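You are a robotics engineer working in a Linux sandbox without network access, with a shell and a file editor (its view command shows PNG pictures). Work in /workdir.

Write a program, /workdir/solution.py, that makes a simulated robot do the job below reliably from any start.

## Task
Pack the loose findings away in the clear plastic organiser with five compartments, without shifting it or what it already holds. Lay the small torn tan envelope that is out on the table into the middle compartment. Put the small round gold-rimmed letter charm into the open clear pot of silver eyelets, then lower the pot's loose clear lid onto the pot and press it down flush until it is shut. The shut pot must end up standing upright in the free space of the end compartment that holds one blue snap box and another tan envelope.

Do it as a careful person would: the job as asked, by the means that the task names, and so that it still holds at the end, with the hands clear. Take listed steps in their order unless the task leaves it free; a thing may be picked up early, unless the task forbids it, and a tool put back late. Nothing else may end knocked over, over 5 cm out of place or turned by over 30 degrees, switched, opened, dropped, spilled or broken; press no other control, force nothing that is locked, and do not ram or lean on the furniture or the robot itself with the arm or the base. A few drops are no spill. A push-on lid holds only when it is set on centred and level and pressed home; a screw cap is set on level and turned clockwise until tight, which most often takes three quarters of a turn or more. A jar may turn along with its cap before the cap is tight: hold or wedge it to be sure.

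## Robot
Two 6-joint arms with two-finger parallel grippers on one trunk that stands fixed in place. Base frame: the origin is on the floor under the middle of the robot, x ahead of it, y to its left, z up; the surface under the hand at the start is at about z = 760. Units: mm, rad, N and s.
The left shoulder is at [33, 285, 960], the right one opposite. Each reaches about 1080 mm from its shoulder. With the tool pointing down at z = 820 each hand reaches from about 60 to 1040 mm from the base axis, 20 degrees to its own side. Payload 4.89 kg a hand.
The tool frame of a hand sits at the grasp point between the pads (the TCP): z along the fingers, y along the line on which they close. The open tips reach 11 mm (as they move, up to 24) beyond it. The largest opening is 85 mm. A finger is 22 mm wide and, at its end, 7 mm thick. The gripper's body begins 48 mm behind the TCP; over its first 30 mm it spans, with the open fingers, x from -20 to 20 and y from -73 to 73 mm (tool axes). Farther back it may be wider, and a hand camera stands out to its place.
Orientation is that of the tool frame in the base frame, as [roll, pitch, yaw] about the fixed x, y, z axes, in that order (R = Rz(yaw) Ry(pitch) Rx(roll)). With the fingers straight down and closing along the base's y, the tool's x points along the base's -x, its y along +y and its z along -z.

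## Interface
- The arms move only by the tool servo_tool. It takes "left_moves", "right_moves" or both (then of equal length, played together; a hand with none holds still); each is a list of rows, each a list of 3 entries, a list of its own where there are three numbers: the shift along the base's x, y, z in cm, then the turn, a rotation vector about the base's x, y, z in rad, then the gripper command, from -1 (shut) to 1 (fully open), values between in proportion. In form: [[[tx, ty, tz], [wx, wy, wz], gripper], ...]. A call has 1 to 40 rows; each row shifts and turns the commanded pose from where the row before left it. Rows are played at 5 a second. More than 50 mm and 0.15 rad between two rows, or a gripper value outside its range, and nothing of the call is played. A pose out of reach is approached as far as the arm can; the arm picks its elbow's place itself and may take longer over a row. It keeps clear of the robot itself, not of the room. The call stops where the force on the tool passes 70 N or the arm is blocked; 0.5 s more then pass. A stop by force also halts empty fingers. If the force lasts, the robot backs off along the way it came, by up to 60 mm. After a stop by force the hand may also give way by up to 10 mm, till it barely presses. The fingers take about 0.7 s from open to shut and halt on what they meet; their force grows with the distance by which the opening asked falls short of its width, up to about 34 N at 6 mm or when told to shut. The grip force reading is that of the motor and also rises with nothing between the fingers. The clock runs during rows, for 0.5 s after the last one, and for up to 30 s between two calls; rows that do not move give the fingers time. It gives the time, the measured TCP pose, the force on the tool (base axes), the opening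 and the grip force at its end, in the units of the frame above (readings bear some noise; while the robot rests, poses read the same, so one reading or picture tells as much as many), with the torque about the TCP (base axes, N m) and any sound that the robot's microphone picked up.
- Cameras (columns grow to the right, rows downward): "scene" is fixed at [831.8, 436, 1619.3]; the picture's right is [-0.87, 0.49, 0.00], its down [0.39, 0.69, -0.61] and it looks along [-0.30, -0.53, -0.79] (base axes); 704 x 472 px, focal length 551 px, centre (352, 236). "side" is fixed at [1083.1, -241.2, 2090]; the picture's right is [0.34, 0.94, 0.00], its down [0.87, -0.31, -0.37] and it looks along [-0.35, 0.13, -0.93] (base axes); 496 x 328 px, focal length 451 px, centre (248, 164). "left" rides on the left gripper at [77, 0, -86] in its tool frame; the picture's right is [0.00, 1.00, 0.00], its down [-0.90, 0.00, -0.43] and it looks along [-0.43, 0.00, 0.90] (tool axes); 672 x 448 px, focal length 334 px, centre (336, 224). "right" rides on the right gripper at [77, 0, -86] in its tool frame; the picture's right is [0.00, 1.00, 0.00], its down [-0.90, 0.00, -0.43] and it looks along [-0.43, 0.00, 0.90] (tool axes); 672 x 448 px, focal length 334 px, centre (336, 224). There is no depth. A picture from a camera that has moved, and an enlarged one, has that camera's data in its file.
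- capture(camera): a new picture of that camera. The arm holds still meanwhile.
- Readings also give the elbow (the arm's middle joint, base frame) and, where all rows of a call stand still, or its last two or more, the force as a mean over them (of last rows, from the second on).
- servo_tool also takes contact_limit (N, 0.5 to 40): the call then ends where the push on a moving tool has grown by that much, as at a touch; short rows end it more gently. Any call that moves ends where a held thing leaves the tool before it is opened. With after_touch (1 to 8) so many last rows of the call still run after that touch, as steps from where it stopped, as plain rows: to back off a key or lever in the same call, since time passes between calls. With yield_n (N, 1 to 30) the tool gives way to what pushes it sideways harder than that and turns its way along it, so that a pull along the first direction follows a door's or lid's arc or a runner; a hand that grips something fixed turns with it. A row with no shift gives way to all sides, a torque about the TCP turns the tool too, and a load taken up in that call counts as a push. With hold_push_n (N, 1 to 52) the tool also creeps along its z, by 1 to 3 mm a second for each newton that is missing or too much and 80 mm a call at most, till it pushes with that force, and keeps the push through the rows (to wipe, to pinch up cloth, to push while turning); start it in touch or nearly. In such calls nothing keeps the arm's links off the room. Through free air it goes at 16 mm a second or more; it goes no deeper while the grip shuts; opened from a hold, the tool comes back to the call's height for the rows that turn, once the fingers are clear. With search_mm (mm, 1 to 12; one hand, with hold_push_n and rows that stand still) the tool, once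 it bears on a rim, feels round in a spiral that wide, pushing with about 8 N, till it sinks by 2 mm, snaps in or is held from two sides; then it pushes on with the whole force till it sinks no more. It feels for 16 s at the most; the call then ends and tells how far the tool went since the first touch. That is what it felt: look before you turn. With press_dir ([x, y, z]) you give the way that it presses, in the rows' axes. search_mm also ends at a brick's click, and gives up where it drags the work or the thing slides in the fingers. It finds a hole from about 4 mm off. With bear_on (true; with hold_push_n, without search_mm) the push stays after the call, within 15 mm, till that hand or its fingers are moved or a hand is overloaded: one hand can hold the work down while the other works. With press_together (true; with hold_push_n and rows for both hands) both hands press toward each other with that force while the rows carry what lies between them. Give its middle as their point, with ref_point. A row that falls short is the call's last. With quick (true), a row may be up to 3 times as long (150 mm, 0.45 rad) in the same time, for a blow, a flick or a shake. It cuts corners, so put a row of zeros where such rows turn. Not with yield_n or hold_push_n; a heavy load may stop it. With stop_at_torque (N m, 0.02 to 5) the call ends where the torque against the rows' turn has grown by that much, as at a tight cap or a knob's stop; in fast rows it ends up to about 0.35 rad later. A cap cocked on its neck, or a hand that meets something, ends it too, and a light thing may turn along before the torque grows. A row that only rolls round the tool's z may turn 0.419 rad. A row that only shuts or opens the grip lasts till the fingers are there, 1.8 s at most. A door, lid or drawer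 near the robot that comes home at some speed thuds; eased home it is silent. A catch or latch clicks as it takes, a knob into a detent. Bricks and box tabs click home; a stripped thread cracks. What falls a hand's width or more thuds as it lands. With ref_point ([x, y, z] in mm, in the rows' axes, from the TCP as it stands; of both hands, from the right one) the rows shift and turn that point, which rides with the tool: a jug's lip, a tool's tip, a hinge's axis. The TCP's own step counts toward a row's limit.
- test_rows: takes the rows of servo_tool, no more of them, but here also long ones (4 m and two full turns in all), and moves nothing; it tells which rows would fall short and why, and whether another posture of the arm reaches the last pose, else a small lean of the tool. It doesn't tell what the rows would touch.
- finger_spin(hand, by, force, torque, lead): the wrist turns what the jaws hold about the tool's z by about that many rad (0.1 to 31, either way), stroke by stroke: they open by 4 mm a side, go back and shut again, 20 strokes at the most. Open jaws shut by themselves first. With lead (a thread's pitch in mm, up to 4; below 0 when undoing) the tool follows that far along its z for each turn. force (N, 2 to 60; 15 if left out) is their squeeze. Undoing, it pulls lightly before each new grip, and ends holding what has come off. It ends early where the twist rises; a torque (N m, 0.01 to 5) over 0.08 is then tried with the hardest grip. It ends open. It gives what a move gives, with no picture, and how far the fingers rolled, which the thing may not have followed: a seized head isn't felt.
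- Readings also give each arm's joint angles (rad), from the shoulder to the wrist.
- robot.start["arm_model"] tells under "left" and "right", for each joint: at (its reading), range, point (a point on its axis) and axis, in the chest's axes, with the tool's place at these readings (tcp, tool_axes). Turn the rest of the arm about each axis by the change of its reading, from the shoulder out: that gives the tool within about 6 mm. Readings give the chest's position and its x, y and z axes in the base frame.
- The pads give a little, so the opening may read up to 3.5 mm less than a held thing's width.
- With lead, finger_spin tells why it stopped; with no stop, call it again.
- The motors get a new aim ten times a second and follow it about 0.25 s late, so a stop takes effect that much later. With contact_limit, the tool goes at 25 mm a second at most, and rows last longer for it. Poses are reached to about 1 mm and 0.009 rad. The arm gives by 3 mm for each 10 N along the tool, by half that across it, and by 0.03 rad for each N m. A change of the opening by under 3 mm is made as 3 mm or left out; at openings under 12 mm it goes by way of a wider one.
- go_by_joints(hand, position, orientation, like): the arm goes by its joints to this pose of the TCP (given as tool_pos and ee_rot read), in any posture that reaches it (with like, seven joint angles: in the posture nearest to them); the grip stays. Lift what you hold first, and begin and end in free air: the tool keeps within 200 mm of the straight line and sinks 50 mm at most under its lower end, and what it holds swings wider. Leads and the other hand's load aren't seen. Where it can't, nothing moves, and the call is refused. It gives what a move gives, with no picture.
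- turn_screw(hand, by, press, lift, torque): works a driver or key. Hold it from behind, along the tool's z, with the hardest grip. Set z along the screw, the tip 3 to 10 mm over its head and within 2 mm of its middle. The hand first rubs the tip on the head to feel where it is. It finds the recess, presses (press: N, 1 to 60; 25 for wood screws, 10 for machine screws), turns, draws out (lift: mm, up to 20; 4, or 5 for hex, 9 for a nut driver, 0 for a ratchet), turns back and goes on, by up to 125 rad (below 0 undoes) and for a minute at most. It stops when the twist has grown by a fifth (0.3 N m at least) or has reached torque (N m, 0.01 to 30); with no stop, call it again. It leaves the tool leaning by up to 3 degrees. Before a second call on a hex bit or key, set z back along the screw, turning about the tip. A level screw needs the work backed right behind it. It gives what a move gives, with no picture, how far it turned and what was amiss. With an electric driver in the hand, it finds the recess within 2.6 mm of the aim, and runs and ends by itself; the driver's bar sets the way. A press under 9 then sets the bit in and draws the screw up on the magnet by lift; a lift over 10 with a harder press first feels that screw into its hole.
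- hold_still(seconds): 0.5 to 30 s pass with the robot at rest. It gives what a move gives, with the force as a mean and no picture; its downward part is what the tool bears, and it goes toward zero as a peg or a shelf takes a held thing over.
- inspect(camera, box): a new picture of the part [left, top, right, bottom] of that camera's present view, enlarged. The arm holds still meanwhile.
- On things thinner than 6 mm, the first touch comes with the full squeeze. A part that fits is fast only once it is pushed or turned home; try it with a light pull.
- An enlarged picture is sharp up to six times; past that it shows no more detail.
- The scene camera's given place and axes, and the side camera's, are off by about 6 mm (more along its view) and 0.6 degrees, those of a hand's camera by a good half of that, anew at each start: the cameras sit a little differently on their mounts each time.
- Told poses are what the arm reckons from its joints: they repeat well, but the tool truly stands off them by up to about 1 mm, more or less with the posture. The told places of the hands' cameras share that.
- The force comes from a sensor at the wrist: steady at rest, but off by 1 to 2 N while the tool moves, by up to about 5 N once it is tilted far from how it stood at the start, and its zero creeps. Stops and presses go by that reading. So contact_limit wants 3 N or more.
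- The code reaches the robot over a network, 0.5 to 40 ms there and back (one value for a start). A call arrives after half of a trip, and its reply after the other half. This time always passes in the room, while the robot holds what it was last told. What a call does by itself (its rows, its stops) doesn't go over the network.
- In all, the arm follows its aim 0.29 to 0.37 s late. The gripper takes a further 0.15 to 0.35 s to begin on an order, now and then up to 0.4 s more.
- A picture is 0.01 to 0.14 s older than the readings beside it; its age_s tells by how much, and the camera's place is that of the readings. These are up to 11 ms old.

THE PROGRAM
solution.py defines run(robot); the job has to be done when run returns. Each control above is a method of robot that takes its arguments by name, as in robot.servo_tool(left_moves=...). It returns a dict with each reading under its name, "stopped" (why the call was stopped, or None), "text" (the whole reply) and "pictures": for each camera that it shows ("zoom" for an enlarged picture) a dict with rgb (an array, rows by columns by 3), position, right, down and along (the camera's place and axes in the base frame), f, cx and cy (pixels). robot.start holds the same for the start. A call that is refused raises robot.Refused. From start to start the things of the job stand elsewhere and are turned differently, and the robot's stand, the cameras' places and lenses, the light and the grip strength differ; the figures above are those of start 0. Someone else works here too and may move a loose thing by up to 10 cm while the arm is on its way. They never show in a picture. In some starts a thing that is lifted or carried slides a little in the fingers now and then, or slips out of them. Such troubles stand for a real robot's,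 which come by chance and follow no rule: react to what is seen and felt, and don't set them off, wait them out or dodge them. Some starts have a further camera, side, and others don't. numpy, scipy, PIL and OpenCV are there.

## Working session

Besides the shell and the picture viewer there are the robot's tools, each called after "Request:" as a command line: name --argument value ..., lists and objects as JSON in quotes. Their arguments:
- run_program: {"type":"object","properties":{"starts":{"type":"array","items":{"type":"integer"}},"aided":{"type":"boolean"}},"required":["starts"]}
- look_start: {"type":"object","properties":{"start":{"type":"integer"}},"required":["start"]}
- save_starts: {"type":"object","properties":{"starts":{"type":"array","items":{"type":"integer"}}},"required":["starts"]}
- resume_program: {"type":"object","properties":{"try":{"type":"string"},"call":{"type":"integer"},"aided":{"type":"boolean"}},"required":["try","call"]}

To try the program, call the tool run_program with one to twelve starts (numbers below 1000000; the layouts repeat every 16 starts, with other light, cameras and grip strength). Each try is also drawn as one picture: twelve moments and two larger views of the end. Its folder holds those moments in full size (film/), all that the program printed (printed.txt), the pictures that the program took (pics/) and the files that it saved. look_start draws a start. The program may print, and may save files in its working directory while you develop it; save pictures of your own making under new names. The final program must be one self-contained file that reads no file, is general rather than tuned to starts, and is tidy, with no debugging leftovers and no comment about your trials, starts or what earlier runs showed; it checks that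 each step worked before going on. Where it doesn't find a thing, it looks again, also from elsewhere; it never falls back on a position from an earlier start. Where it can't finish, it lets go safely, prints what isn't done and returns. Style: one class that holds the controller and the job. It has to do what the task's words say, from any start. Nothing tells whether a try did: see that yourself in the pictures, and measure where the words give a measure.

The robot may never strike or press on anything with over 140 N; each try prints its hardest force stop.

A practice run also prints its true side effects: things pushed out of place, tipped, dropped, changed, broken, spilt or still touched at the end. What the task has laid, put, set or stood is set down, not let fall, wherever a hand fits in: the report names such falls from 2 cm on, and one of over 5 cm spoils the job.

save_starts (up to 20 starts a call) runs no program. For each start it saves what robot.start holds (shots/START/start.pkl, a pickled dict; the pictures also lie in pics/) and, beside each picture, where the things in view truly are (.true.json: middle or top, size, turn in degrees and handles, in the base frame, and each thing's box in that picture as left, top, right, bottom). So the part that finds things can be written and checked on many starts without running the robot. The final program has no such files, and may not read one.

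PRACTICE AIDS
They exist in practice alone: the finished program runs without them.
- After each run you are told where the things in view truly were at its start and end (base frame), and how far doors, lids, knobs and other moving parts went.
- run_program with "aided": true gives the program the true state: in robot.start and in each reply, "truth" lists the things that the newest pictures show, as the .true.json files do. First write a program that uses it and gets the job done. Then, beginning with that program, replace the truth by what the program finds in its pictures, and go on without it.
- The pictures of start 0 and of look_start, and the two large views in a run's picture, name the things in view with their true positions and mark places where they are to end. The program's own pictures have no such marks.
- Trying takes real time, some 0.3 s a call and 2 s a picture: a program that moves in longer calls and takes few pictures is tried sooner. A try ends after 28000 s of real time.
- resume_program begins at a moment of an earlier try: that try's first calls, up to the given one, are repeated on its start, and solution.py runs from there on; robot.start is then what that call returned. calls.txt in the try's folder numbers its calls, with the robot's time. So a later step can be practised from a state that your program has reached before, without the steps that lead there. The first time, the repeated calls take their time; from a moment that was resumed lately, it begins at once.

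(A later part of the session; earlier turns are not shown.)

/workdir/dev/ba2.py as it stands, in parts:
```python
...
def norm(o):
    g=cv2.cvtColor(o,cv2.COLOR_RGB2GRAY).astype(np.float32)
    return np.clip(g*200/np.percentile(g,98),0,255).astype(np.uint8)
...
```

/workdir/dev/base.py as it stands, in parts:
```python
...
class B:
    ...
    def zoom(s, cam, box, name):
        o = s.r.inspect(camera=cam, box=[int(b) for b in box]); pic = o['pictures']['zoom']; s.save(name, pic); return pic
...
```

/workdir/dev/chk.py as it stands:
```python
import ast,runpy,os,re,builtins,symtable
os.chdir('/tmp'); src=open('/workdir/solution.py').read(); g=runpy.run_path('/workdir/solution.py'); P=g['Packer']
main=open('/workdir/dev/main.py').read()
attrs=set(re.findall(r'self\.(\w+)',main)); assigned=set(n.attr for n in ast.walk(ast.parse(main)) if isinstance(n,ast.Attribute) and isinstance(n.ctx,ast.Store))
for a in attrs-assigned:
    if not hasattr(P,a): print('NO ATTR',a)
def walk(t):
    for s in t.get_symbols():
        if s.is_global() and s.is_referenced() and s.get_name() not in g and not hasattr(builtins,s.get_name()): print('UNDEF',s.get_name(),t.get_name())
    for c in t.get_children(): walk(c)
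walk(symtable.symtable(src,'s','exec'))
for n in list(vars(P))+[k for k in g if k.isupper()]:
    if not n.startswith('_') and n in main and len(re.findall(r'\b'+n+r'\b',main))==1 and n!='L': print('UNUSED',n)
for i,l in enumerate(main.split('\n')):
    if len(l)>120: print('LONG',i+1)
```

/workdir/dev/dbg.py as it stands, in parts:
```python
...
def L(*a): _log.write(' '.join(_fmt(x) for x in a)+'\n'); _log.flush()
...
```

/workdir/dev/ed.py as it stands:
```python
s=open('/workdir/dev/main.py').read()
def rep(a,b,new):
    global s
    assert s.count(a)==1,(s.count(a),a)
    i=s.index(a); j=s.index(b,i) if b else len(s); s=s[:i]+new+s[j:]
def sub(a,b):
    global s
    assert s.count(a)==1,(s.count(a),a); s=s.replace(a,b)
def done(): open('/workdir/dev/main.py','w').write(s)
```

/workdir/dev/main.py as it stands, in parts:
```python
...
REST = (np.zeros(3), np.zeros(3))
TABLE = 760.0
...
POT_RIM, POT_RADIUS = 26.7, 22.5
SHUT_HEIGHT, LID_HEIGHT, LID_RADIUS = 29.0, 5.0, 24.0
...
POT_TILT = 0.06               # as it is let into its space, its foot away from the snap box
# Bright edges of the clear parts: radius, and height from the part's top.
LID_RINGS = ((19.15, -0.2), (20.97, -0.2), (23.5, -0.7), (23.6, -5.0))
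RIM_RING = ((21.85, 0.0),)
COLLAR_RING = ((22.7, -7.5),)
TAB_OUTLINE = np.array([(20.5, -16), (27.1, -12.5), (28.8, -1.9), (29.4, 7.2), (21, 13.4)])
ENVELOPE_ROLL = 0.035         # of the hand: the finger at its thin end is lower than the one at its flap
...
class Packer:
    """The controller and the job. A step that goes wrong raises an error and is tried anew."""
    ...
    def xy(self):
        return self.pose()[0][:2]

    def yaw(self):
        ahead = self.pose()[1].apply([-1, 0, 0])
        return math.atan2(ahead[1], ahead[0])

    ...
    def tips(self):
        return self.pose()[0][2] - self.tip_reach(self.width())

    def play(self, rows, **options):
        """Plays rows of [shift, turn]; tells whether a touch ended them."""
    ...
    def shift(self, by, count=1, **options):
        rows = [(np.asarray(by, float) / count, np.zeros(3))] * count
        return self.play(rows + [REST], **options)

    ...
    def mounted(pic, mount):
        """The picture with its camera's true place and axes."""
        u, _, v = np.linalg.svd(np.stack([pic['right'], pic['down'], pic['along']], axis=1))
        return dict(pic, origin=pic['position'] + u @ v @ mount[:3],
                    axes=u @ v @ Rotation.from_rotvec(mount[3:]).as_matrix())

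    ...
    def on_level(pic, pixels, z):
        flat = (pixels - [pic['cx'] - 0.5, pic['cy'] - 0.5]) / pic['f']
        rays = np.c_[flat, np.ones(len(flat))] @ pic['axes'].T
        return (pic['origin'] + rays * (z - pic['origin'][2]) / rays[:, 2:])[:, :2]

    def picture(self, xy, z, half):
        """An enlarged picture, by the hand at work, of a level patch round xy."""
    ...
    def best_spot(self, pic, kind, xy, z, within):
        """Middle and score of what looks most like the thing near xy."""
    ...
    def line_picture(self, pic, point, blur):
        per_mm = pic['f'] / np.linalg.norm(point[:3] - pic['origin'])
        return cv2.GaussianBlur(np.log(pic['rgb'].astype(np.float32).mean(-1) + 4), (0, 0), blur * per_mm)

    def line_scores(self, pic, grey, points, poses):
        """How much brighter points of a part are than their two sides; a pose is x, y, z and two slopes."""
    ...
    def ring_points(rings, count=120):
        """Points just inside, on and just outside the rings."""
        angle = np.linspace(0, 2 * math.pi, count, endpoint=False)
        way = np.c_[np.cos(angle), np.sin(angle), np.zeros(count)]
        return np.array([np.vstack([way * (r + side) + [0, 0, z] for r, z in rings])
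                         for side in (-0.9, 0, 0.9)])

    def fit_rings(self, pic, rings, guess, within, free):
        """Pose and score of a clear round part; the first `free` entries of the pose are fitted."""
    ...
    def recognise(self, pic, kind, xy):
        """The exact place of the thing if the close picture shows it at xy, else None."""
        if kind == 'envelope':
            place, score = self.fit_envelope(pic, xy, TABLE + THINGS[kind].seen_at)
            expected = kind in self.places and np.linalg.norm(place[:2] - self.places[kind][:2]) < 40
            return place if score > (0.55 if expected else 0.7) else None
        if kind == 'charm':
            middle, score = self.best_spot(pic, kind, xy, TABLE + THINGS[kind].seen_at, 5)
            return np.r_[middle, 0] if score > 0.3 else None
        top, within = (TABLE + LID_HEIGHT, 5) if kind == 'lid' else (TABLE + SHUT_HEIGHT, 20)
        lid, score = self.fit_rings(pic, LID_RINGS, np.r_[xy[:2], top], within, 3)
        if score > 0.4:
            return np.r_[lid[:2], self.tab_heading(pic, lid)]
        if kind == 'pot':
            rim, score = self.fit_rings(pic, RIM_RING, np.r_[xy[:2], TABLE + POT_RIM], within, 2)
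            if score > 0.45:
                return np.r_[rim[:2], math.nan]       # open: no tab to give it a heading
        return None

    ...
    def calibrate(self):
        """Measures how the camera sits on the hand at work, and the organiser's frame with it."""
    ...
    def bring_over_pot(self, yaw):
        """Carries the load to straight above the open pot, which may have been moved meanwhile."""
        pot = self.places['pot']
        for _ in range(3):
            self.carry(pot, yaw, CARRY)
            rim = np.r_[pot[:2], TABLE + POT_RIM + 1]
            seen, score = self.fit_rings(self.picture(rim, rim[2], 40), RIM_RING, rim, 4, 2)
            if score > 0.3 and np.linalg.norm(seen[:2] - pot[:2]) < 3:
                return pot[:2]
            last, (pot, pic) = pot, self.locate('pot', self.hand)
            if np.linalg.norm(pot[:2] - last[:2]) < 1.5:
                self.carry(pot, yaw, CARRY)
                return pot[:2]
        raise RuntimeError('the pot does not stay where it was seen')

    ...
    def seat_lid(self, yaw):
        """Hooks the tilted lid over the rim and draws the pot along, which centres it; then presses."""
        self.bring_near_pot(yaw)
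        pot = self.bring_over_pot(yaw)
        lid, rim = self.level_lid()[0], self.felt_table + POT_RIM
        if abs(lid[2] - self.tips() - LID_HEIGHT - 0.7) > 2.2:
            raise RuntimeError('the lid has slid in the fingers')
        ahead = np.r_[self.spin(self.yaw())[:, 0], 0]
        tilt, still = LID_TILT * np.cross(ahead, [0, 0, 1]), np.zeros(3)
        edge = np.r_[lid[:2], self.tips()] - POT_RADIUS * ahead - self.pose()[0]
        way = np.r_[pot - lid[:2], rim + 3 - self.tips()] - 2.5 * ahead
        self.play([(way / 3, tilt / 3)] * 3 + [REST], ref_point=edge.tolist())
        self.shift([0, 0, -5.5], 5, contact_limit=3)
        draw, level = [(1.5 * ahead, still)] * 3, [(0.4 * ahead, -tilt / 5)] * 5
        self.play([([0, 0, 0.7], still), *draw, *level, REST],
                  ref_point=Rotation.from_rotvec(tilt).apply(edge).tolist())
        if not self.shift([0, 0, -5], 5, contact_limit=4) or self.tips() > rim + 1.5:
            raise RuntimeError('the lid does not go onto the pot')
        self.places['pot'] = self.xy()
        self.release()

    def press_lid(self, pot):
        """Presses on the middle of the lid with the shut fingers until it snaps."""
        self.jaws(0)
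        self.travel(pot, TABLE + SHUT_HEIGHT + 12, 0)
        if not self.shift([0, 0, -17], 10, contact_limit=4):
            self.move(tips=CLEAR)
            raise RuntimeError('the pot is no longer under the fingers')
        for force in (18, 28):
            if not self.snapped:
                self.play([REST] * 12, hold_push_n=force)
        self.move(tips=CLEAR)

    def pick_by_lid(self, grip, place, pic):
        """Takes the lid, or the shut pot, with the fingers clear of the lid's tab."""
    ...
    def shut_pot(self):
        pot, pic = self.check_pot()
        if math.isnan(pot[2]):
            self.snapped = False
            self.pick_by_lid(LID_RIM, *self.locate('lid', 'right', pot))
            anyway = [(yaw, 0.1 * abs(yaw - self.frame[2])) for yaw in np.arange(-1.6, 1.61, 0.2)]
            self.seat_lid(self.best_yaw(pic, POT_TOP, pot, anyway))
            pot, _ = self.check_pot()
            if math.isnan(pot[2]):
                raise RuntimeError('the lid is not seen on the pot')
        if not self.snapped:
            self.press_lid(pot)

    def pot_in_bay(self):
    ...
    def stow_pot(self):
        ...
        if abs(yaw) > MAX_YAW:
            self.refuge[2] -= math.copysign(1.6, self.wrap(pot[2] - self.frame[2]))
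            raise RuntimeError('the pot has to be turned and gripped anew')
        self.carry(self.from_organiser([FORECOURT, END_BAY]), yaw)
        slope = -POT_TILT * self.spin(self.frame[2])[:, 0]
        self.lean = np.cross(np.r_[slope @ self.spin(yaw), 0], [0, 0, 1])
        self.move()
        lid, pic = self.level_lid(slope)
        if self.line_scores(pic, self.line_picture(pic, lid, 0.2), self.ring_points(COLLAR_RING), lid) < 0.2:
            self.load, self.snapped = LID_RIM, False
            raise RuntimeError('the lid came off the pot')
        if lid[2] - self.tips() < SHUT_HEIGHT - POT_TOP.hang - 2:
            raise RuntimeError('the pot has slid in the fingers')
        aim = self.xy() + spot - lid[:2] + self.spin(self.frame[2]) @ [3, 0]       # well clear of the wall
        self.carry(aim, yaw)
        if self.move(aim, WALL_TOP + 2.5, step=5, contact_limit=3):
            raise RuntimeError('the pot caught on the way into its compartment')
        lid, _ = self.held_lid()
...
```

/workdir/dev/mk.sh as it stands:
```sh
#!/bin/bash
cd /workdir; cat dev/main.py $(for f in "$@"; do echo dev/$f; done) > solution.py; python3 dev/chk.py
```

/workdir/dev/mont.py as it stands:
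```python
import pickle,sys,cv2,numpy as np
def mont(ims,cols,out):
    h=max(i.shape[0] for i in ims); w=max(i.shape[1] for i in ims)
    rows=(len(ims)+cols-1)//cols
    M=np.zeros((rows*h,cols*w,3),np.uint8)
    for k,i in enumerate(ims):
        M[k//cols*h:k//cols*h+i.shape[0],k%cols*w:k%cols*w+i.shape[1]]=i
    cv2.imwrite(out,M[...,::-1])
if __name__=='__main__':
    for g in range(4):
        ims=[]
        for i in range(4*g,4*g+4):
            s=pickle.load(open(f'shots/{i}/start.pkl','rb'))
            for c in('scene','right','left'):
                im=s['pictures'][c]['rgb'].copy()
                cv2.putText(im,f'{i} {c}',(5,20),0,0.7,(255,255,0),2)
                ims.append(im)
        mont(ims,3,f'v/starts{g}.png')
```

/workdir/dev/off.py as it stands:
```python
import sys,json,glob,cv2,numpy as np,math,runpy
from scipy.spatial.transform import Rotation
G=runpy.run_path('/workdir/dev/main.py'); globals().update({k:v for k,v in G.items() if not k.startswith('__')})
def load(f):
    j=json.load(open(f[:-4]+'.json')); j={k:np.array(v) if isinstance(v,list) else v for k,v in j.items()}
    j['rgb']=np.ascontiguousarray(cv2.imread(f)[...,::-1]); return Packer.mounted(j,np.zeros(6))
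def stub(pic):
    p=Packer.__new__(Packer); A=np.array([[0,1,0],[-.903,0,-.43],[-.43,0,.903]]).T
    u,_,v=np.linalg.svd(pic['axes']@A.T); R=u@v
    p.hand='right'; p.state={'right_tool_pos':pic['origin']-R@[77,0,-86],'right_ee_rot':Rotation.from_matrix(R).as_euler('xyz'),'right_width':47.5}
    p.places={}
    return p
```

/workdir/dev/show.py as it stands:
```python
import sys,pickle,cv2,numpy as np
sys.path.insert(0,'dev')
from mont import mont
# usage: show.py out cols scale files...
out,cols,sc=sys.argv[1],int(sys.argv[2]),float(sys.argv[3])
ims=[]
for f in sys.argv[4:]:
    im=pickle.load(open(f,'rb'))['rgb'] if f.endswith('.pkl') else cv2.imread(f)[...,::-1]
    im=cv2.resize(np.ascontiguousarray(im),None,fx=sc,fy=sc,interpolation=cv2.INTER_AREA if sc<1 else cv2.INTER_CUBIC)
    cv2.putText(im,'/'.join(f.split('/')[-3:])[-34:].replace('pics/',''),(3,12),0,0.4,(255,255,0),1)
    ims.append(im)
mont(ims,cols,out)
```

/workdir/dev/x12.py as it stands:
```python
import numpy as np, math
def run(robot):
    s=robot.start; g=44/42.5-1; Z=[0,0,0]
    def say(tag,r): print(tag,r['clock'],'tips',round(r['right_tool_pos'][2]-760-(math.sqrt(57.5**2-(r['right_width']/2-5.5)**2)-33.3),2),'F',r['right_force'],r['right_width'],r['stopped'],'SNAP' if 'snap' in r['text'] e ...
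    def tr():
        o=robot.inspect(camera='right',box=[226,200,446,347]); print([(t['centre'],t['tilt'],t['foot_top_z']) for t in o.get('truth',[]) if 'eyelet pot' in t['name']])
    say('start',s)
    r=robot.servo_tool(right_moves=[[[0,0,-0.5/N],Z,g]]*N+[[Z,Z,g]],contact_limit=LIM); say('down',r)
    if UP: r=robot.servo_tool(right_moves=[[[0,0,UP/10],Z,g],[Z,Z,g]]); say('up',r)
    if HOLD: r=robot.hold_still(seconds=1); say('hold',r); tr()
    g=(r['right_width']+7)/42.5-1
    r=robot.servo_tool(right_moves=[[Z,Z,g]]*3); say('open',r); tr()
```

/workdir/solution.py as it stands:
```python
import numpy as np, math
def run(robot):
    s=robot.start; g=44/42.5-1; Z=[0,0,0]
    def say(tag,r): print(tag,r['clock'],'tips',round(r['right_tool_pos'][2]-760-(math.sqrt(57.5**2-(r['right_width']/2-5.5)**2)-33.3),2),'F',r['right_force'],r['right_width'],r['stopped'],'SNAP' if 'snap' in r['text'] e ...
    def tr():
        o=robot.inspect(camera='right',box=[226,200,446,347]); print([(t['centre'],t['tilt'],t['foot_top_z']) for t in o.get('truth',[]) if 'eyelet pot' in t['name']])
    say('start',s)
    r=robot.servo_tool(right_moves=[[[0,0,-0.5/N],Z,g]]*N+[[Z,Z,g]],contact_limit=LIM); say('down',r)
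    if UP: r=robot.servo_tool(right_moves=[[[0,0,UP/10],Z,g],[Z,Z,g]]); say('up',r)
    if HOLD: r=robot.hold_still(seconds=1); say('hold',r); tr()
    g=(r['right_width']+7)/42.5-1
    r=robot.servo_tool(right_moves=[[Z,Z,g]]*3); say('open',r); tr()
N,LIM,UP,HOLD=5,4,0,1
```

```bash
cd /workdir && cat dev/x12.py > solution.py; cat >> solution.py <<'E'
    r=robot.servo_tool(right_moves=[[[0,0,1.9],Z,g]]*3+[[Z,Z,g]]); say('rise',r); tr()
    r=robot.hold_still(seconds=3); say('wait',r); tr()
    print([l for l in s['text'].split('\n') if 'heard' in l or 'row' in l])
N,LIM,UP,HOLD=5,4,0,0
E
```

```text
(no output)
```

Request:
resume_program --try "060_start154" --call 134 --aided true

```text
start 154: the program ran to its end; ended at 262 s after 7 calls; force stops 0; side effects: none; picture: runs/066_start154/film.png
truly, at the start (base frame, mm): torn envelope middle [600.0, 350.0, 765.0], turned -121.0 degrees; organiser third bay top [848.0, 99.0, 762.0], turned -90.0 degrees; letter charm middle [815.0, -83.0, 761.0], turned -112.0 degrees; eyelet pot middle [589.0, -313.0, 773.0], turned -18.0 degrees; organiser fifth bay top [848.0, -9.0, 762.0], turned -90.0 degrees; gem jar lid middle [779.0, 153.0, 782.0], turned -90.0 degrees; brass button middle [786.0, 225.0, 774.0], turned -70.0 degrees; navy button middle [787.0, 211.0, 774.0], turned -70.0 degrees; eyelet pot lid middle [653.0, 20.0, 762.0], turned -90.0 degrees; purple gem jar middle [792.0, 153.0, 782.0], turned -90.0 degrees; green button middle [799.0, 232.0, 774.0], turned -70.0 degrees; brad box middle [800.0, 212.0, 767.0], turned -90.0 degrees; maroon button middle [810.0, 231.0, 774.0], turned -70.0 degrees; cream button middle [811.0, 212.0, 774.0], turned -70.0 degrees; topaz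 gem jar middle [812.0, 153.0, 782.0], turned -90.0 degrees; black button middle [821.0, 231.0, 773.0], turned -70.0 degrees
truly, at the end (base frame, mm): torn envelope middle [836.0, 98.0, 769.0], turned -89.0 degrees; organiser third bay top [848.0, 99.0, 762.0], turned -90.0 degrees; letter charm middle [589.0, -310.0, 774.0], turned -101.0 degrees; eyelet pot middle [591.0, -313.0, 773.0], turned -18.0 degrees; organiser fifth bay top [848.0, -9.0, 762.0], turned -90.0 degrees; eyelet pot lid middle [594.0, -313.0, 787.0], turned -92.0 degrees; setting mat middle [830.0, -235.0, 761.0], turned -89.0 degrees; eyelet dish middle [850.0, -430.0, 772.0], turned -90.0 degrees; pewter flower snap box middle [855.0, -12.0, 773.0], turned -90.0 degrees; blue leather blank middle [985.0, -308.0, 761.0], turned -59.0 degrees; sorting dish middle [985.0, -430.0, 772.0], turned -90.0 degrees; gold star snap box middle [807.0, 45.0, 773.0], turned -91.0 degrees; red leather blank middle [999.0, -234.0, 761.0], turned -98.0 degrees; tan leather blank middle [985.0, -175.0, 761.0], turned -77.0 degrees; bead scale middle [850.0, -660.0, 769.0], turned -90.0 degrees; moonstone envelope middle [899.0, -11.0, 777.0], turned -90.0 degrees
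start 254.3 tips 24.96 F [-1.2, -0.7, 2.9] 48.0 None 
down 255.4 tips 25.06 F [0.0, -0.3, 0.8] 48.0 stopped in row 3 (right hand): the force on the tool changed by as much as was asked; the commanded pose now lies on the row's line, as far along as the tool got 
open 257.1 tips 26.31 F [-0.3, -0.2, 0.2] 54.7 None SNAP
[([591.0, -313.0, 773.0], 0, [760.0, 787.0]), ([594.0, -313.0, 787.0], 0, [785.0, 790.0])]
rise 258.6 tips 82.51 F [-0.3, -0.3, -0.4] 54.7 None 
[([591.0, -313.0, 773.0], 0, [760.0, 787.0]), ([594.0, -313.0, 787.0], 0, [785.0, 790.0])]
wait 262.2 tips 82.41 F [-0.2, -0.1, -0.5] 54.7 None 
[([591.0, -313.0, 773.0], 0, [760.0, 787.0]), ([594.0, -313.0, 787.0], 0, [785.0, 790.0])]
[]
```

```bash
cd /workdir && grep -l "came off" runs/*/printed.txt; cat > dev/col2.py <<'E'
from off import *
from multiprocessing import Pool
def one(f):
    pic=load(f); p=stub(pic); g=np.r_[p.xy(),p.tips()+5]
    lid,sc=p.fit_rings(pic,LID_RINGS,g,7,5)
    grey=p.line_picture(pic,lid,0.2)
    return f"{f[5:17]} {f[-12:-9]} lid {sc:.2f} "+' '.join(f"{p.line_scores(pic,grey,p.ring_points(((22.7,z),)),lid)[0]:.2f}" for z in np.arange(-8.5,-6.4,0.5))
if __name__=='__main__':
    F=[f'runs/060_start150/pics/{k}_zoom.png' for k in (157,159,162,165,167,169,173)]
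    print('\n'.join(Pool(4).map(one,F)))
    for k in (159,160):
        pic=load(f'runs/060_start150/pics/{k}_zoom.png'); p=stub(pic); c=p.on_level(pic,np.array([[340.,245]]),771)[0]
        m,s=p.best_spot(pic,'pot',c,771,50); print(k,p.xy(),p.tips(),p.yaw(),m,s)
        print(p.fit_rings(pic,LID_RINGS,np.r_[m,789],20,3),p.fit_rings(pic,RIM_RING,np.r_[m,786.7],20,2))
E
python3 dev/col2.py; Q=runs/060_start150/pics; python3 dev/show.py /tmp/a.png 3 0.62 $Q/144_zoom.png $Q/157_zoom.png $Q/159_zoom.png $Q/160_zoom.png $Q/182_zoom.png $Q/183_zoom.png
```

```text
runs/060_start156/printed.txt
060_start150 157 lid 0.54 -0.12 -0.13 -0.04 0.14 0.21
060_start150 159 lid 0.86 -0.06 -0.07 0.01 0.15 0.22
060_start150 162 lid 0.53 -0.10 -0.09 0.00 0.14 0.17
060_start150 165 lid 0.86 -0.06 -0.07 0.01 0.14 0.21
060_start150 167 lid 0.56 -0.13 -0.13 -0.03 0.13 0.20
060_start150 169 lid 0.54 -0.11 -0.11 -0.05 0.10 0.17
060_start150 173 lid 0.67 -0.03 -0.03 -0.00 0.10 0.27
159 [ 555.80355821 -217.82325323] 796.8558361843419 0.0009213195786582756 [ 503.05204768 -213.90816117] 1.3399558
(array([ 503.45246769, -214.6187205 ,  788.5726308 ,    0.        ,
          0.        ]), np.float64(0.1995193064212799)) (array([ 504.09122796, -214.52632656,  786.7       ,    0.        ,
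          0.        ]), np.float64(0.6587381958961487))
160 [ 555.80354765 -217.81076175] 796.7558096516739 0.0008974374465148376 [ 503.20014302 -214.05876846] 1.2512128
(array([ 503.53154915, -214.70839852,  788.26661631,    0.        ,
          0.        ]), np.float64(0.20426249504089355)) (array([ 504.03920857, -214.52911147,  786.7       ,    0.        ,
          0.        ]), np.float64(0.5716658234596252))
```

View /tmp/a.png

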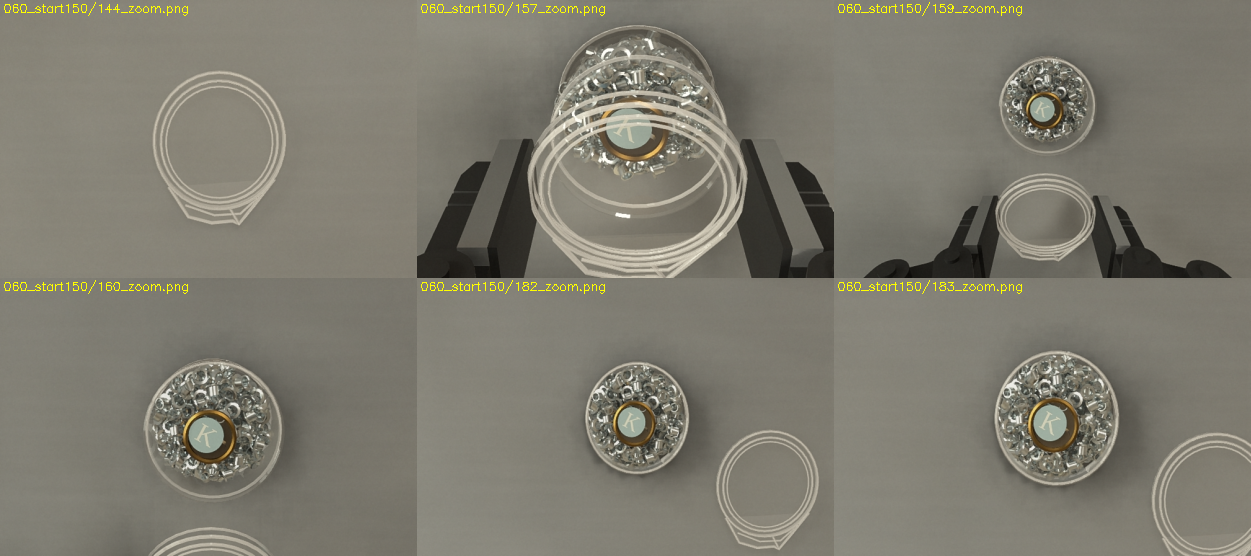

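```bash
cd /workdir && cat > dev/col3.py <<'E'
from off import *
for k in (160,206,183):
    pic=load(f'runs/060_start150/pics/{k}_zoom.png'); p=stub(pic); c=p.on_level(pic,np.array([[340.,245]]),771)[0]
    m,s=p.best_spot(pic,'pot',c,771,50); print(k,p.xy().round(),round(p.tips()),m.round(1),s)
    print([(z,round(p.fit_rings(pic,RIM_RING,np.r_[m,z],5,2)[1],2)) for z in range(780,795,2)])
for k in (157,203):
    pic=load(f'runs/060_start150/pics/{k}_zoom.png'); p=stub(pic)
    print(k,[(z,*(lambda r:((r[0][:2]-p.xy()).round(1).tolist(),round(r[1],2)))(p.fit_rings(pic,RIM_RING,np.r_[p.xy(),z],8,2))) for z in range(782,795,3)])
E
python3 dev/col3.py | sed 's/np.float64//g'; grep -a -h "fit_rings" runs/05[2346]*/log.txt | grep -a "787.70\] 4 2" | sed 's/.*\] //' | tr -d ')' | sort | tr '\n' ' '; echo;  grep -a -h "fit_rings" runs/0[45]*/log.txt | grep -a "786.70\] 20 2" | sed 's/.*\] //' | tr -d ')' | sort | uniq -c | awk '{printf "%s x%s, ",$2,$1}'
```

```text
160 [ 556. -218.] 797 [ 503.2 -214.1] 1.2512128
[(780, (0.39)), (782, (0.66)), (784, (0.95)), (786, (0.83)), (788, (0.49)), (790, (0.29)), (792, (0.29)), (794, (0.24))]
206 [ 557. -218.] 797 [ 502.5 -214.5] 1.3191144
[(780, (0.39)), (782, (0.7)), (784, (0.95)), (786, (0.83)), (788, (0.48)), (790, (0.27)), (792, (0.29)), (794, (0.25))]
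183 [ 557. -217.] 1138 [ 504.3 -212. ] 1.3854316
[(780, (0.48)), (782, (0.49)), (784, (0.82)), (786, (0.94)), (788, (0.98)), (790, (0.99)), (792, (1.0)), (794, (1.0))]
157 [(782, [-3.2, 3.6], (0.59)), (785, [-4.9, 3.5], (0.85)), (788, [8.1, -2.6], (0.26)), (791, [7.9, 3.1], (0.48)), (794, [3.3, 3.1], (0.41))]
203 [(782, [-2.5, 3.0], (0.56)), (785, [-4.3, 2.9], (0.84)), (788, [6.8, 3.0], (0.92)), (791, [5.7, 2.4], (0.42)), (794, [1.6, 1.9], (0.56))]
0.25 0.26 0.31 0.31 0.31 0.31 0.32 0.32 0.34 0.34 0.34 0.35 0.38 0.38 0.44 0.51 0.57 0.61 0.62 0.63 0.64 0.64 0.64 0.65 0.65 0.66 0.66 0.66 0.66 0.67 0.68 0.68 0.70 0.70 0.71 0.72 0.73 0.80 
0.80 x1, 0.83 x1, 0.86 x1, 0.91 x3, 0.93 x2, 0.94 x3, 0.95 x3, 0.96 x8, 0.97 x12, 0.98 x12, 
```

```bash
cd /workdir && cat > dev/col4.py <<'E'
from off import *
from multiprocessing import Pool
H=np.array([200,90,110,190,190,110,130,90])
def one(d):
    F=sorted(glob.glob(d+'/pics/*zoom.png')); J=[json.load(open(f[:-4]+'.json')) for f in F]
    z=np.array([j['position'][2] for j in J])
    I=[i for i in range(len(z)-8) if abs(z[i:i+8]-z[i+1]-(H-90)).max()<4]
    i=I[-1]; pics=[load(f) for f in F[i:i+8]]; p=stub(pics[1]); p.frame=np.r_[p.xy()-[5,0],0]; p.mount={}; p.frames={}
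    it=iter(pics); p.jaws=p.travel=lambda *a:None; p.picture=lambda *a:next(it)
    p.calibrate(); m=p.mount['right']; out=[f"{d[5:]} mz {m[2]:.1f}"]
    seen=0
    for k in range(i+8,len(F)):
        pic=load(F[k]); q=stub(pic)
        if abs(z[k]-(798+20+86))>6 or pic['f']<600: continue
        pic=Packer.mounted(pic,m); 
        c=q.on_level(pic,np.array([[336.,224]]),787)[0]
        if np.linalg.norm(c-q.xy())>20: continue
        if abs(z[k]-z[k-1])<0.3 and J[k]['position'][:2]==J[k-1]['position'][:2]: continue
        r=[q.fit_rings(pic,((R,0),),np.r_[q.xy(),787.7],4,2) for R in (21.0,21.4,21.85,22.3)]
        b=max(r,key=lambda v:v[1])
        out.append(F[k][-12:-9]+': '+' '.join(f'{v[1]:.2f}' for v in r)+f" {(b[0][:2]-q.xy()).round(1)}"); seen+=1
        if seen==2: break
    return ' | '.join(out)
if __name__=='__main__':
    print('\n'.join(Pool(4).map(one,sorted(glob.glob('runs/057*')+glob.glob('runs/060*')))))
E
python3 dev/col4.py
```

```text
multiprocessing.pool.RemoteTraceback: 
"""
Traceback (most recent call last):
  File "/workdir/dev/col4.py", line 8, in one
    i=I[-1]; pics=[load(f) for f in F[i:i+8]]; p=stub(pics[1]); p.frame=np.r_[p.xy()-[5,0],0]; p.mount={}; p.frames={}
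      ~^^^^
IndexError: list index out of range
"""

The above exception was the direct cause of the following exception:

Traceback (most recent call last):
  File "/workdir/dev/col4.py", line 25, in <module>
    print('\n'.join(Pool(4).map(one,sorted(glob.glob('runs/057*')+glob.glob('runs/060*')))))
                    ~~~~~~~~~~~^^^^^^^^^^^^^^^^^^^^^^^^^^^^^^^^^^^^^^^^^^^^^^^^^^^^^^^^^^^
IndexError: list index out of range
```

```bash
cd /workdir && python3 - <<'E'
s=open('dev/col4.py').read()
s=s.replace(".max()<4]",".max()<25]").replace("    i=I[-1]; pics","    if not I: return d+' no calibration'\n    i=I[-1]; pics").replace("abs(z[k]-(798+20+86))>6","abs(z[k]-(798+22+86))>6")
open('dev/col4.py','w').write(s)
E
python3 dev/col4.py 2>&1 | tail -26
```

```text
057_start134 mz -0.3 | 138: 0.42 0.53 0.58 0.33 [-1.6  1. ] | 168: 0.55 0.83 0.42 0.30 [-3.   0.8]
057_start135 mz -11.2 | 150: 0.28 0.34 0.39 0.38 [-0.8 -3.5] | 180: 0.30 0.29 0.38 0.33 [ 1.3 -3.1]
057_start136 mz -3.5 | 144: 0.42 0.63 0.50 0.35 [-3.   0.9] | 174: 0.34 0.80 0.67 0.34 [-2.7  0.6]
057_start137 mz -4.1 | 118: 0.49 0.67 0.24 0.23 [-1.1 -2.2] | 153: 0.73 0.80 0.35 0.30 [-3.2 -0.9]
057_start138 mz -5.5 | 148: 0.62 0.83 0.40 0.27 [-3.  -1.3]
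057_start139 mz -1.8 | 119: 0.22 0.61 0.38 0.28 [-4.3  0.6] | 150: 0.58 0.78 0.35 0.19 [-3.6  0.1]
057_start140 mz -4.6 | 141: 0.46 0.57 0.46 0.22 [-1.7 -0.3] | 172: 0.51 0.77 0.45 0.30 [-2.5  0.1]
057_start141 mz -0.8 | 121: 0.46 0.62 0.49 0.32 [-3.4 -0.1] | 152: 0.54 0.83 0.53 0.25 [-3.5 -0.5]
057_start142 mz -3.2 | 117: 0.47 0.66 0.47 0.25 [-2.7 -0.8] | 174: 0.44 0.82 0.55 0.34 [-2.  -0.4]
057_start143 mz -3.4 | 142: 0.42 0.62 0.61 0.29 [-3.6  0.3] | 172: 0.34 0.77 0.70 0.29 [-3.4  0.3]
057_start144 mz -2.7 | 157: 0.32 0.58 0.55 0.33 [-2.4 -0.2] | 188: 0.47 0.81 0.58 0.20 [-2.9 -0.8]
057_start145 mz 3.4 | 152: 0.36 0.64 0.54 0.40 [-3.3 -0.4] | 183: 0.50 0.86 0.60 0.25 [-3.   0.3]
060_start146 mz 4.4 | 150: 0.64 0.86 0.38 0.30 [-3.7 -1. ] | 151: 0.65 0.86 0.36 0.27 [-3.8 -1.1]
060_start147 mz -9.7 | 120: 0.33 0.55 0.68 0.32 [-1.6  0.1] | 150: 0.41 0.75 0.76 0.26 [-2.1 -0.1]
060_start148 mz -2.2 | 146: 0.41 0.61 0.60 0.22 [-2.8  0.7] | 177: 0.51 0.84 0.56 0.27 [-2.9  0.6]
060_start149 mz -4.2 | 135: 0.44 0.62 0.43 0.31 [-3.6 -0.2] | 165: 0.60 0.80 0.40 0.29 [-3.5 -0.5]
060_start150 mz 1.5 | 121: 0.62 0.58 0.26 0.23 [-3.4  0.6] | 157: 0.83 0.81 0.29 0.24 [-3.9  0.5]
060_start151 mz -1.4 | 138: 0.43 0.58 0.46 0.27 [-3.1 -0.4] | 168: 0.45 0.82 0.60 0.25 [-3.8 -0. ]
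060_start152 mz -2.4 | 120: 0.50 0.53 0.44 0.38 [-4.  0.] | 150: 0.51 0.82 0.55 0.26 [-3.5  0.9]
060_start153 mz -2.3 | 121: 0.32 0.51 0.52 0.36 [-0.8  3.1] | 152: 0.40 0.85 0.68 0.38 [-3.3  0.2]
060_start154 mz 1.0 | 119: 0.59 0.62 0.34 0.26 [-0.1 -3.9] | 150: 0.58 0.84 0.38 0.27 [-2.5 -0.3]
060_start155 mz -2.7 | 121: 0.39 0.59 0.50 0.28 [-3.5 -0.1] | 151: 0.37 0.82 0.61 0.25 [-3.8  0.4]
060_start156 mz 2.0 | 127: 0.22 0.32 0.27 0.19 [-3.   0.3] | 157: 0.30 0.33 0.34 0.21 [4.3 2.3]
060_start157 mz 5.8 | 147: 0.42 0.55 0.53 0.28 [-2.1  0. ] | 178: 0.59 0.85 0.49 0.31 [-2.6 -0.2]
```

```bash
cd /workdir && for d in runs/04[6-9]* runs/05[0-6]*; do [ -f $d/log.txt ] && grep -a "fit_rings" $d/log.txt | grep -a "787.70\] 4 2" | head -2 | tr -d '[]()' | awk -v d=$d '{printf "%s %.1f %.1f %s | ", substr(d,6), $9-$3, $10-$4, $NF}'; done; echo; python3 - <<'E'
import pickle,glob,numpy as np
from scipy.spatial.transform import Rotation as R
for f in sorted(glob.glob('/workdir/shots/*/start.pkl'))[:6]:
    s=pickle.load(open(f,'rb')); print(R.from_euler('xyz',s['right_ee_rot']).inv().apply(np.array(s['pictures']['right']['position'])-s['right_tool_pos']).round(1),end=' ')
E
```

```text
053_start1 -2.3 -0.5 0.80 | 053_start1 -1.9 -0.2 0.73 | 053_start11 -2.9 -0.2 0.51 | 053_start11 -2.8 -0.7 0.44 | 053_start15 -2.6 -0.2 0.64 | 053_start15 -2.6 0.0 0.65 | 054_start11 -2.5 0.1 0.61 | 054_start13 -2.7 -0.0 0.32 | 054_start13 -3.7 -0.3 0.25 | 054_start18 -2.3 0.1 0.64 | 054_start18 -2.8 0.1 0.64 | 056_start123 -2.4 -0.1 0.57 | 
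[ 76.   -0.4 -85.1] [ 77.   -0.7 -85. ] [ 77.   -0.4 -85. ] [ 77.4   0.  -85.3] [ 76.6  -0.5 -84.9] [ 77.2  -0.4 -84.9] 
```

```bash
cd /workdir && cat > dev/col5.py <<'E'
from off import *
from multiprocessing import Pool
H=np.array([200,90,110,190,190,110,130,90])
M=[(21.85,786.7),(22.3,783.5),(22.5,782.5),(22.6,781.7),(22.7,781.5),(22.8,780.5)]
def one(d):
    F=sorted(glob.glob(d+'/pics/*zoom.png')); J=[json.load(open(f[:-4]+'.json')) for f in F]
    z=np.array([j['position'][2] for j in J])
    I=[i for i in range(len(z)-8) if abs(z[i:i+8]-z[i+1]-(H-90)).max()<25]
    i=I[-1]; pics=[load(f) for f in F[i:i+8]]; p=stub(pics[1]); p.frame=np.r_[p.xy()-[5,0],0]; p.mount={}; p.frames={}
    it=iter(pics); p.jaws=p.travel=lambda *a:None; p.picture=lambda *a:next(it)
    p.calibrate(); m=p.mount['right']
    K=[]
    for k in range(i+8,len(F)):
        pic=load(F[k]); q=stub(pic)
        if abs(z[k]-(798+22+86))>6 or pic['f']<600: continue
        if np.linalg.norm(q.on_level(pic,np.array([[336.,224]]),787)[0]-q.xy())<20 and J[k]['position'][:2]!=J[k-1]['position'][:2]: K.append(k)
    k=K[-1] if len(K)<2 else K[1]; over=Packer.mounted(load(F[k]),m); q=stub(load(F[k]))
    T=[j for j in range(i+8,k) if abs(z[j]-950)<15 and np.linalg.norm(np.array(J[j]['position'][:2])+[28,0]-q.xy())<14 and J[j]['position'][:2]==J[j-1]['position'][:2]]
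    if not T: return None
    top=Packer.mounted(load(F[T[-1]]),m); out=[]
    for R,h in M:
        a,sa=q.fit_rings(top,((R,0),),np.r_[q.xy(),h],5,2); b,sb=q.fit_rings(over,((R,0),),np.r_[q.xy(),h],4,2)
        out.append([sa,sb,*(b-a)[:2],*(a[:2]-q.xy())])
    return out
if __name__=='__main__':
    D=[d for d in sorted(glob.glob('runs/057*')+glob.glob('runs/060*')) if d[-3:] not in('135','156')]
    A=np.array([r for r in Pool(4).map(one,D) if r]); print(len(A)); np.set_printoptions(precision=2,suppress=True,linewidth=150)
    for j,mm in enumerate(M): print(mm,'median',np.median(A[:,j],0),'min',A[:,j,:2].min(0),'sd',A[:,j,2:4].std(0))
E
python3 dev/col5.py 2>&1 | tail -26
```

```text
20
(21.85, 786.7) median [ 0.95  0.77 -2.12 -0.09 -0.36  0.09] min [0.92 0.31] sd [0.24 0.25]
(22.3, 783.5) median [ 0.95  0.81 -0.65 -0.08  0.2   0.12] min [0.92 0.65] sd [0.27 0.2 ]
(22.5, 782.5) median [ 0.95  0.8  -0.17 -0.1   0.37  0.17] min [0.9  0.62] sd [0.28 0.2 ]
(22.6, 781.7) median [ 0.94  0.81  0.22 -0.1   0.51  0.16] min [0.9  0.69] sd [0.29 0.2 ]
(22.7, 781.5) median [ 0.93  0.8   0.31 -0.11  0.53  0.2 ] min [0.85 0.58] sd [0.29 0.2 ]
(22.8, 780.5) median [ 0.94  0.81  0.78 -0.13  0.71  0.19] min [0.87 0.72] sd [0.3 0.2]
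```

```bash
cd /workdir && python3 - <<'E'
import sys; sys.path.insert(0,'dev')
from ed import *
sub("""# Bright edges of the clear parts: radius, and height from the part's top.
""","""# Bright edges of the clear lid and pot: radius, and height from the top of the shut lid.
""")
sub("""RIM_RING = ((21.85, 0.0),)
COLLAR_RING = ((22.7, -7.5),)
""","""COLLAR_RING = ((22.6, -7.2),)
""")
sub("""            rim, score = self.fit_rings(pic, RIM_RING, np.r_[xy[:2], TABLE + POT_RIM], within, 2)
            if score > 0.45:
                return np.r_[rim[:2], math.nan]       # open: no tab to give it a heading
""","""            pot, score = self.fit_rings(pic, COLLAR_RING, np.r_[xy[:2], top], within, 2)
            if score > 0.45:
                return np.r_[pot[:2], math.nan]       # open: no tab to give it a heading
""")
sub("""            rim = np.r_[pot[:2], TABLE + POT_RIM + 1]
            seen, score = self.fit_rings(self.picture(rim, rim[2], 40), RIM_RING, rim, 4, 2)
            if score > 0.3 and np.linalg.norm(seen[:2] - pot[:2]) < 3:
""","""            top = np.r_[pot[:2], TABLE + SHUT_HEIGHT]
            seen, score = self.fit_rings(self.picture(top, top[2], 40), COLLAR_RING, top, 3, 2)
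            if score > 0.35 and np.linalg.norm(seen[:2] - pot[:2]) < 2:
""")
sub("- 2.5 * ahead","- 3.3 * ahead")
sub('''which centres it; then presses."""''','''which centres it; then levels it."""''')
sub("""        if not self.shift([0, 0, -5], 5, contact_limit=4) or self.tips() > rim + 1.5:
            raise RuntimeError('the lid does not go onto the pot')
        self.places['pot'] = self.xy()
""","""        if not self.shift([0, 0, -5], 8, contact_limit=3.5) or self.tips() > rim + 1.5:
            raise RuntimeError('the lid does not go onto the pot')
        self.places['pot'] = self.xy()
        self.play([REST] * 5)                     # the lid settles, so that it does not latch askew
""")
sub("""            if not self.snapped:
                self.play([REST] * 12, hold_push_n=force)
""","""            self.play([REST] * 12, hold_push_n=force)
            if self.snapped:
                break
""")
sub("""        if not self.snapped:
            self.press_lid(pot)
""","""        self.press_lid(pot)
""")
sub("""        if self.line_scores(pic, self.line_picture(pic, lid, 0.2), self.ring_points(COLLAR_RING), lid) < 0.2:
""","""        grey, below = self.line_picture(pic, lid, 0.2), lid - np.outer([0, 0.4, 0.8, 1.2], [0, 0, 1, 0, 0])
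        if self.line_scores(pic, grey, self.ring_points(COLLAR_RING), below).max() < 0.25:
""")
done()
E
cat >> dev/dbg.py <<'E'
_ls=Packer.line_scores
def _l(self,pic,grey,points,poses):
    r=_ls(self,pic,grey,points,poses)
    if np.shape(poses)==(4,5): L('COLLAR',r)
    return r
Packer.line_scores=_l
E
dev/mk.sh dbg.py; awk 'length>110' dev/main.py
```

```text
(no output)
```

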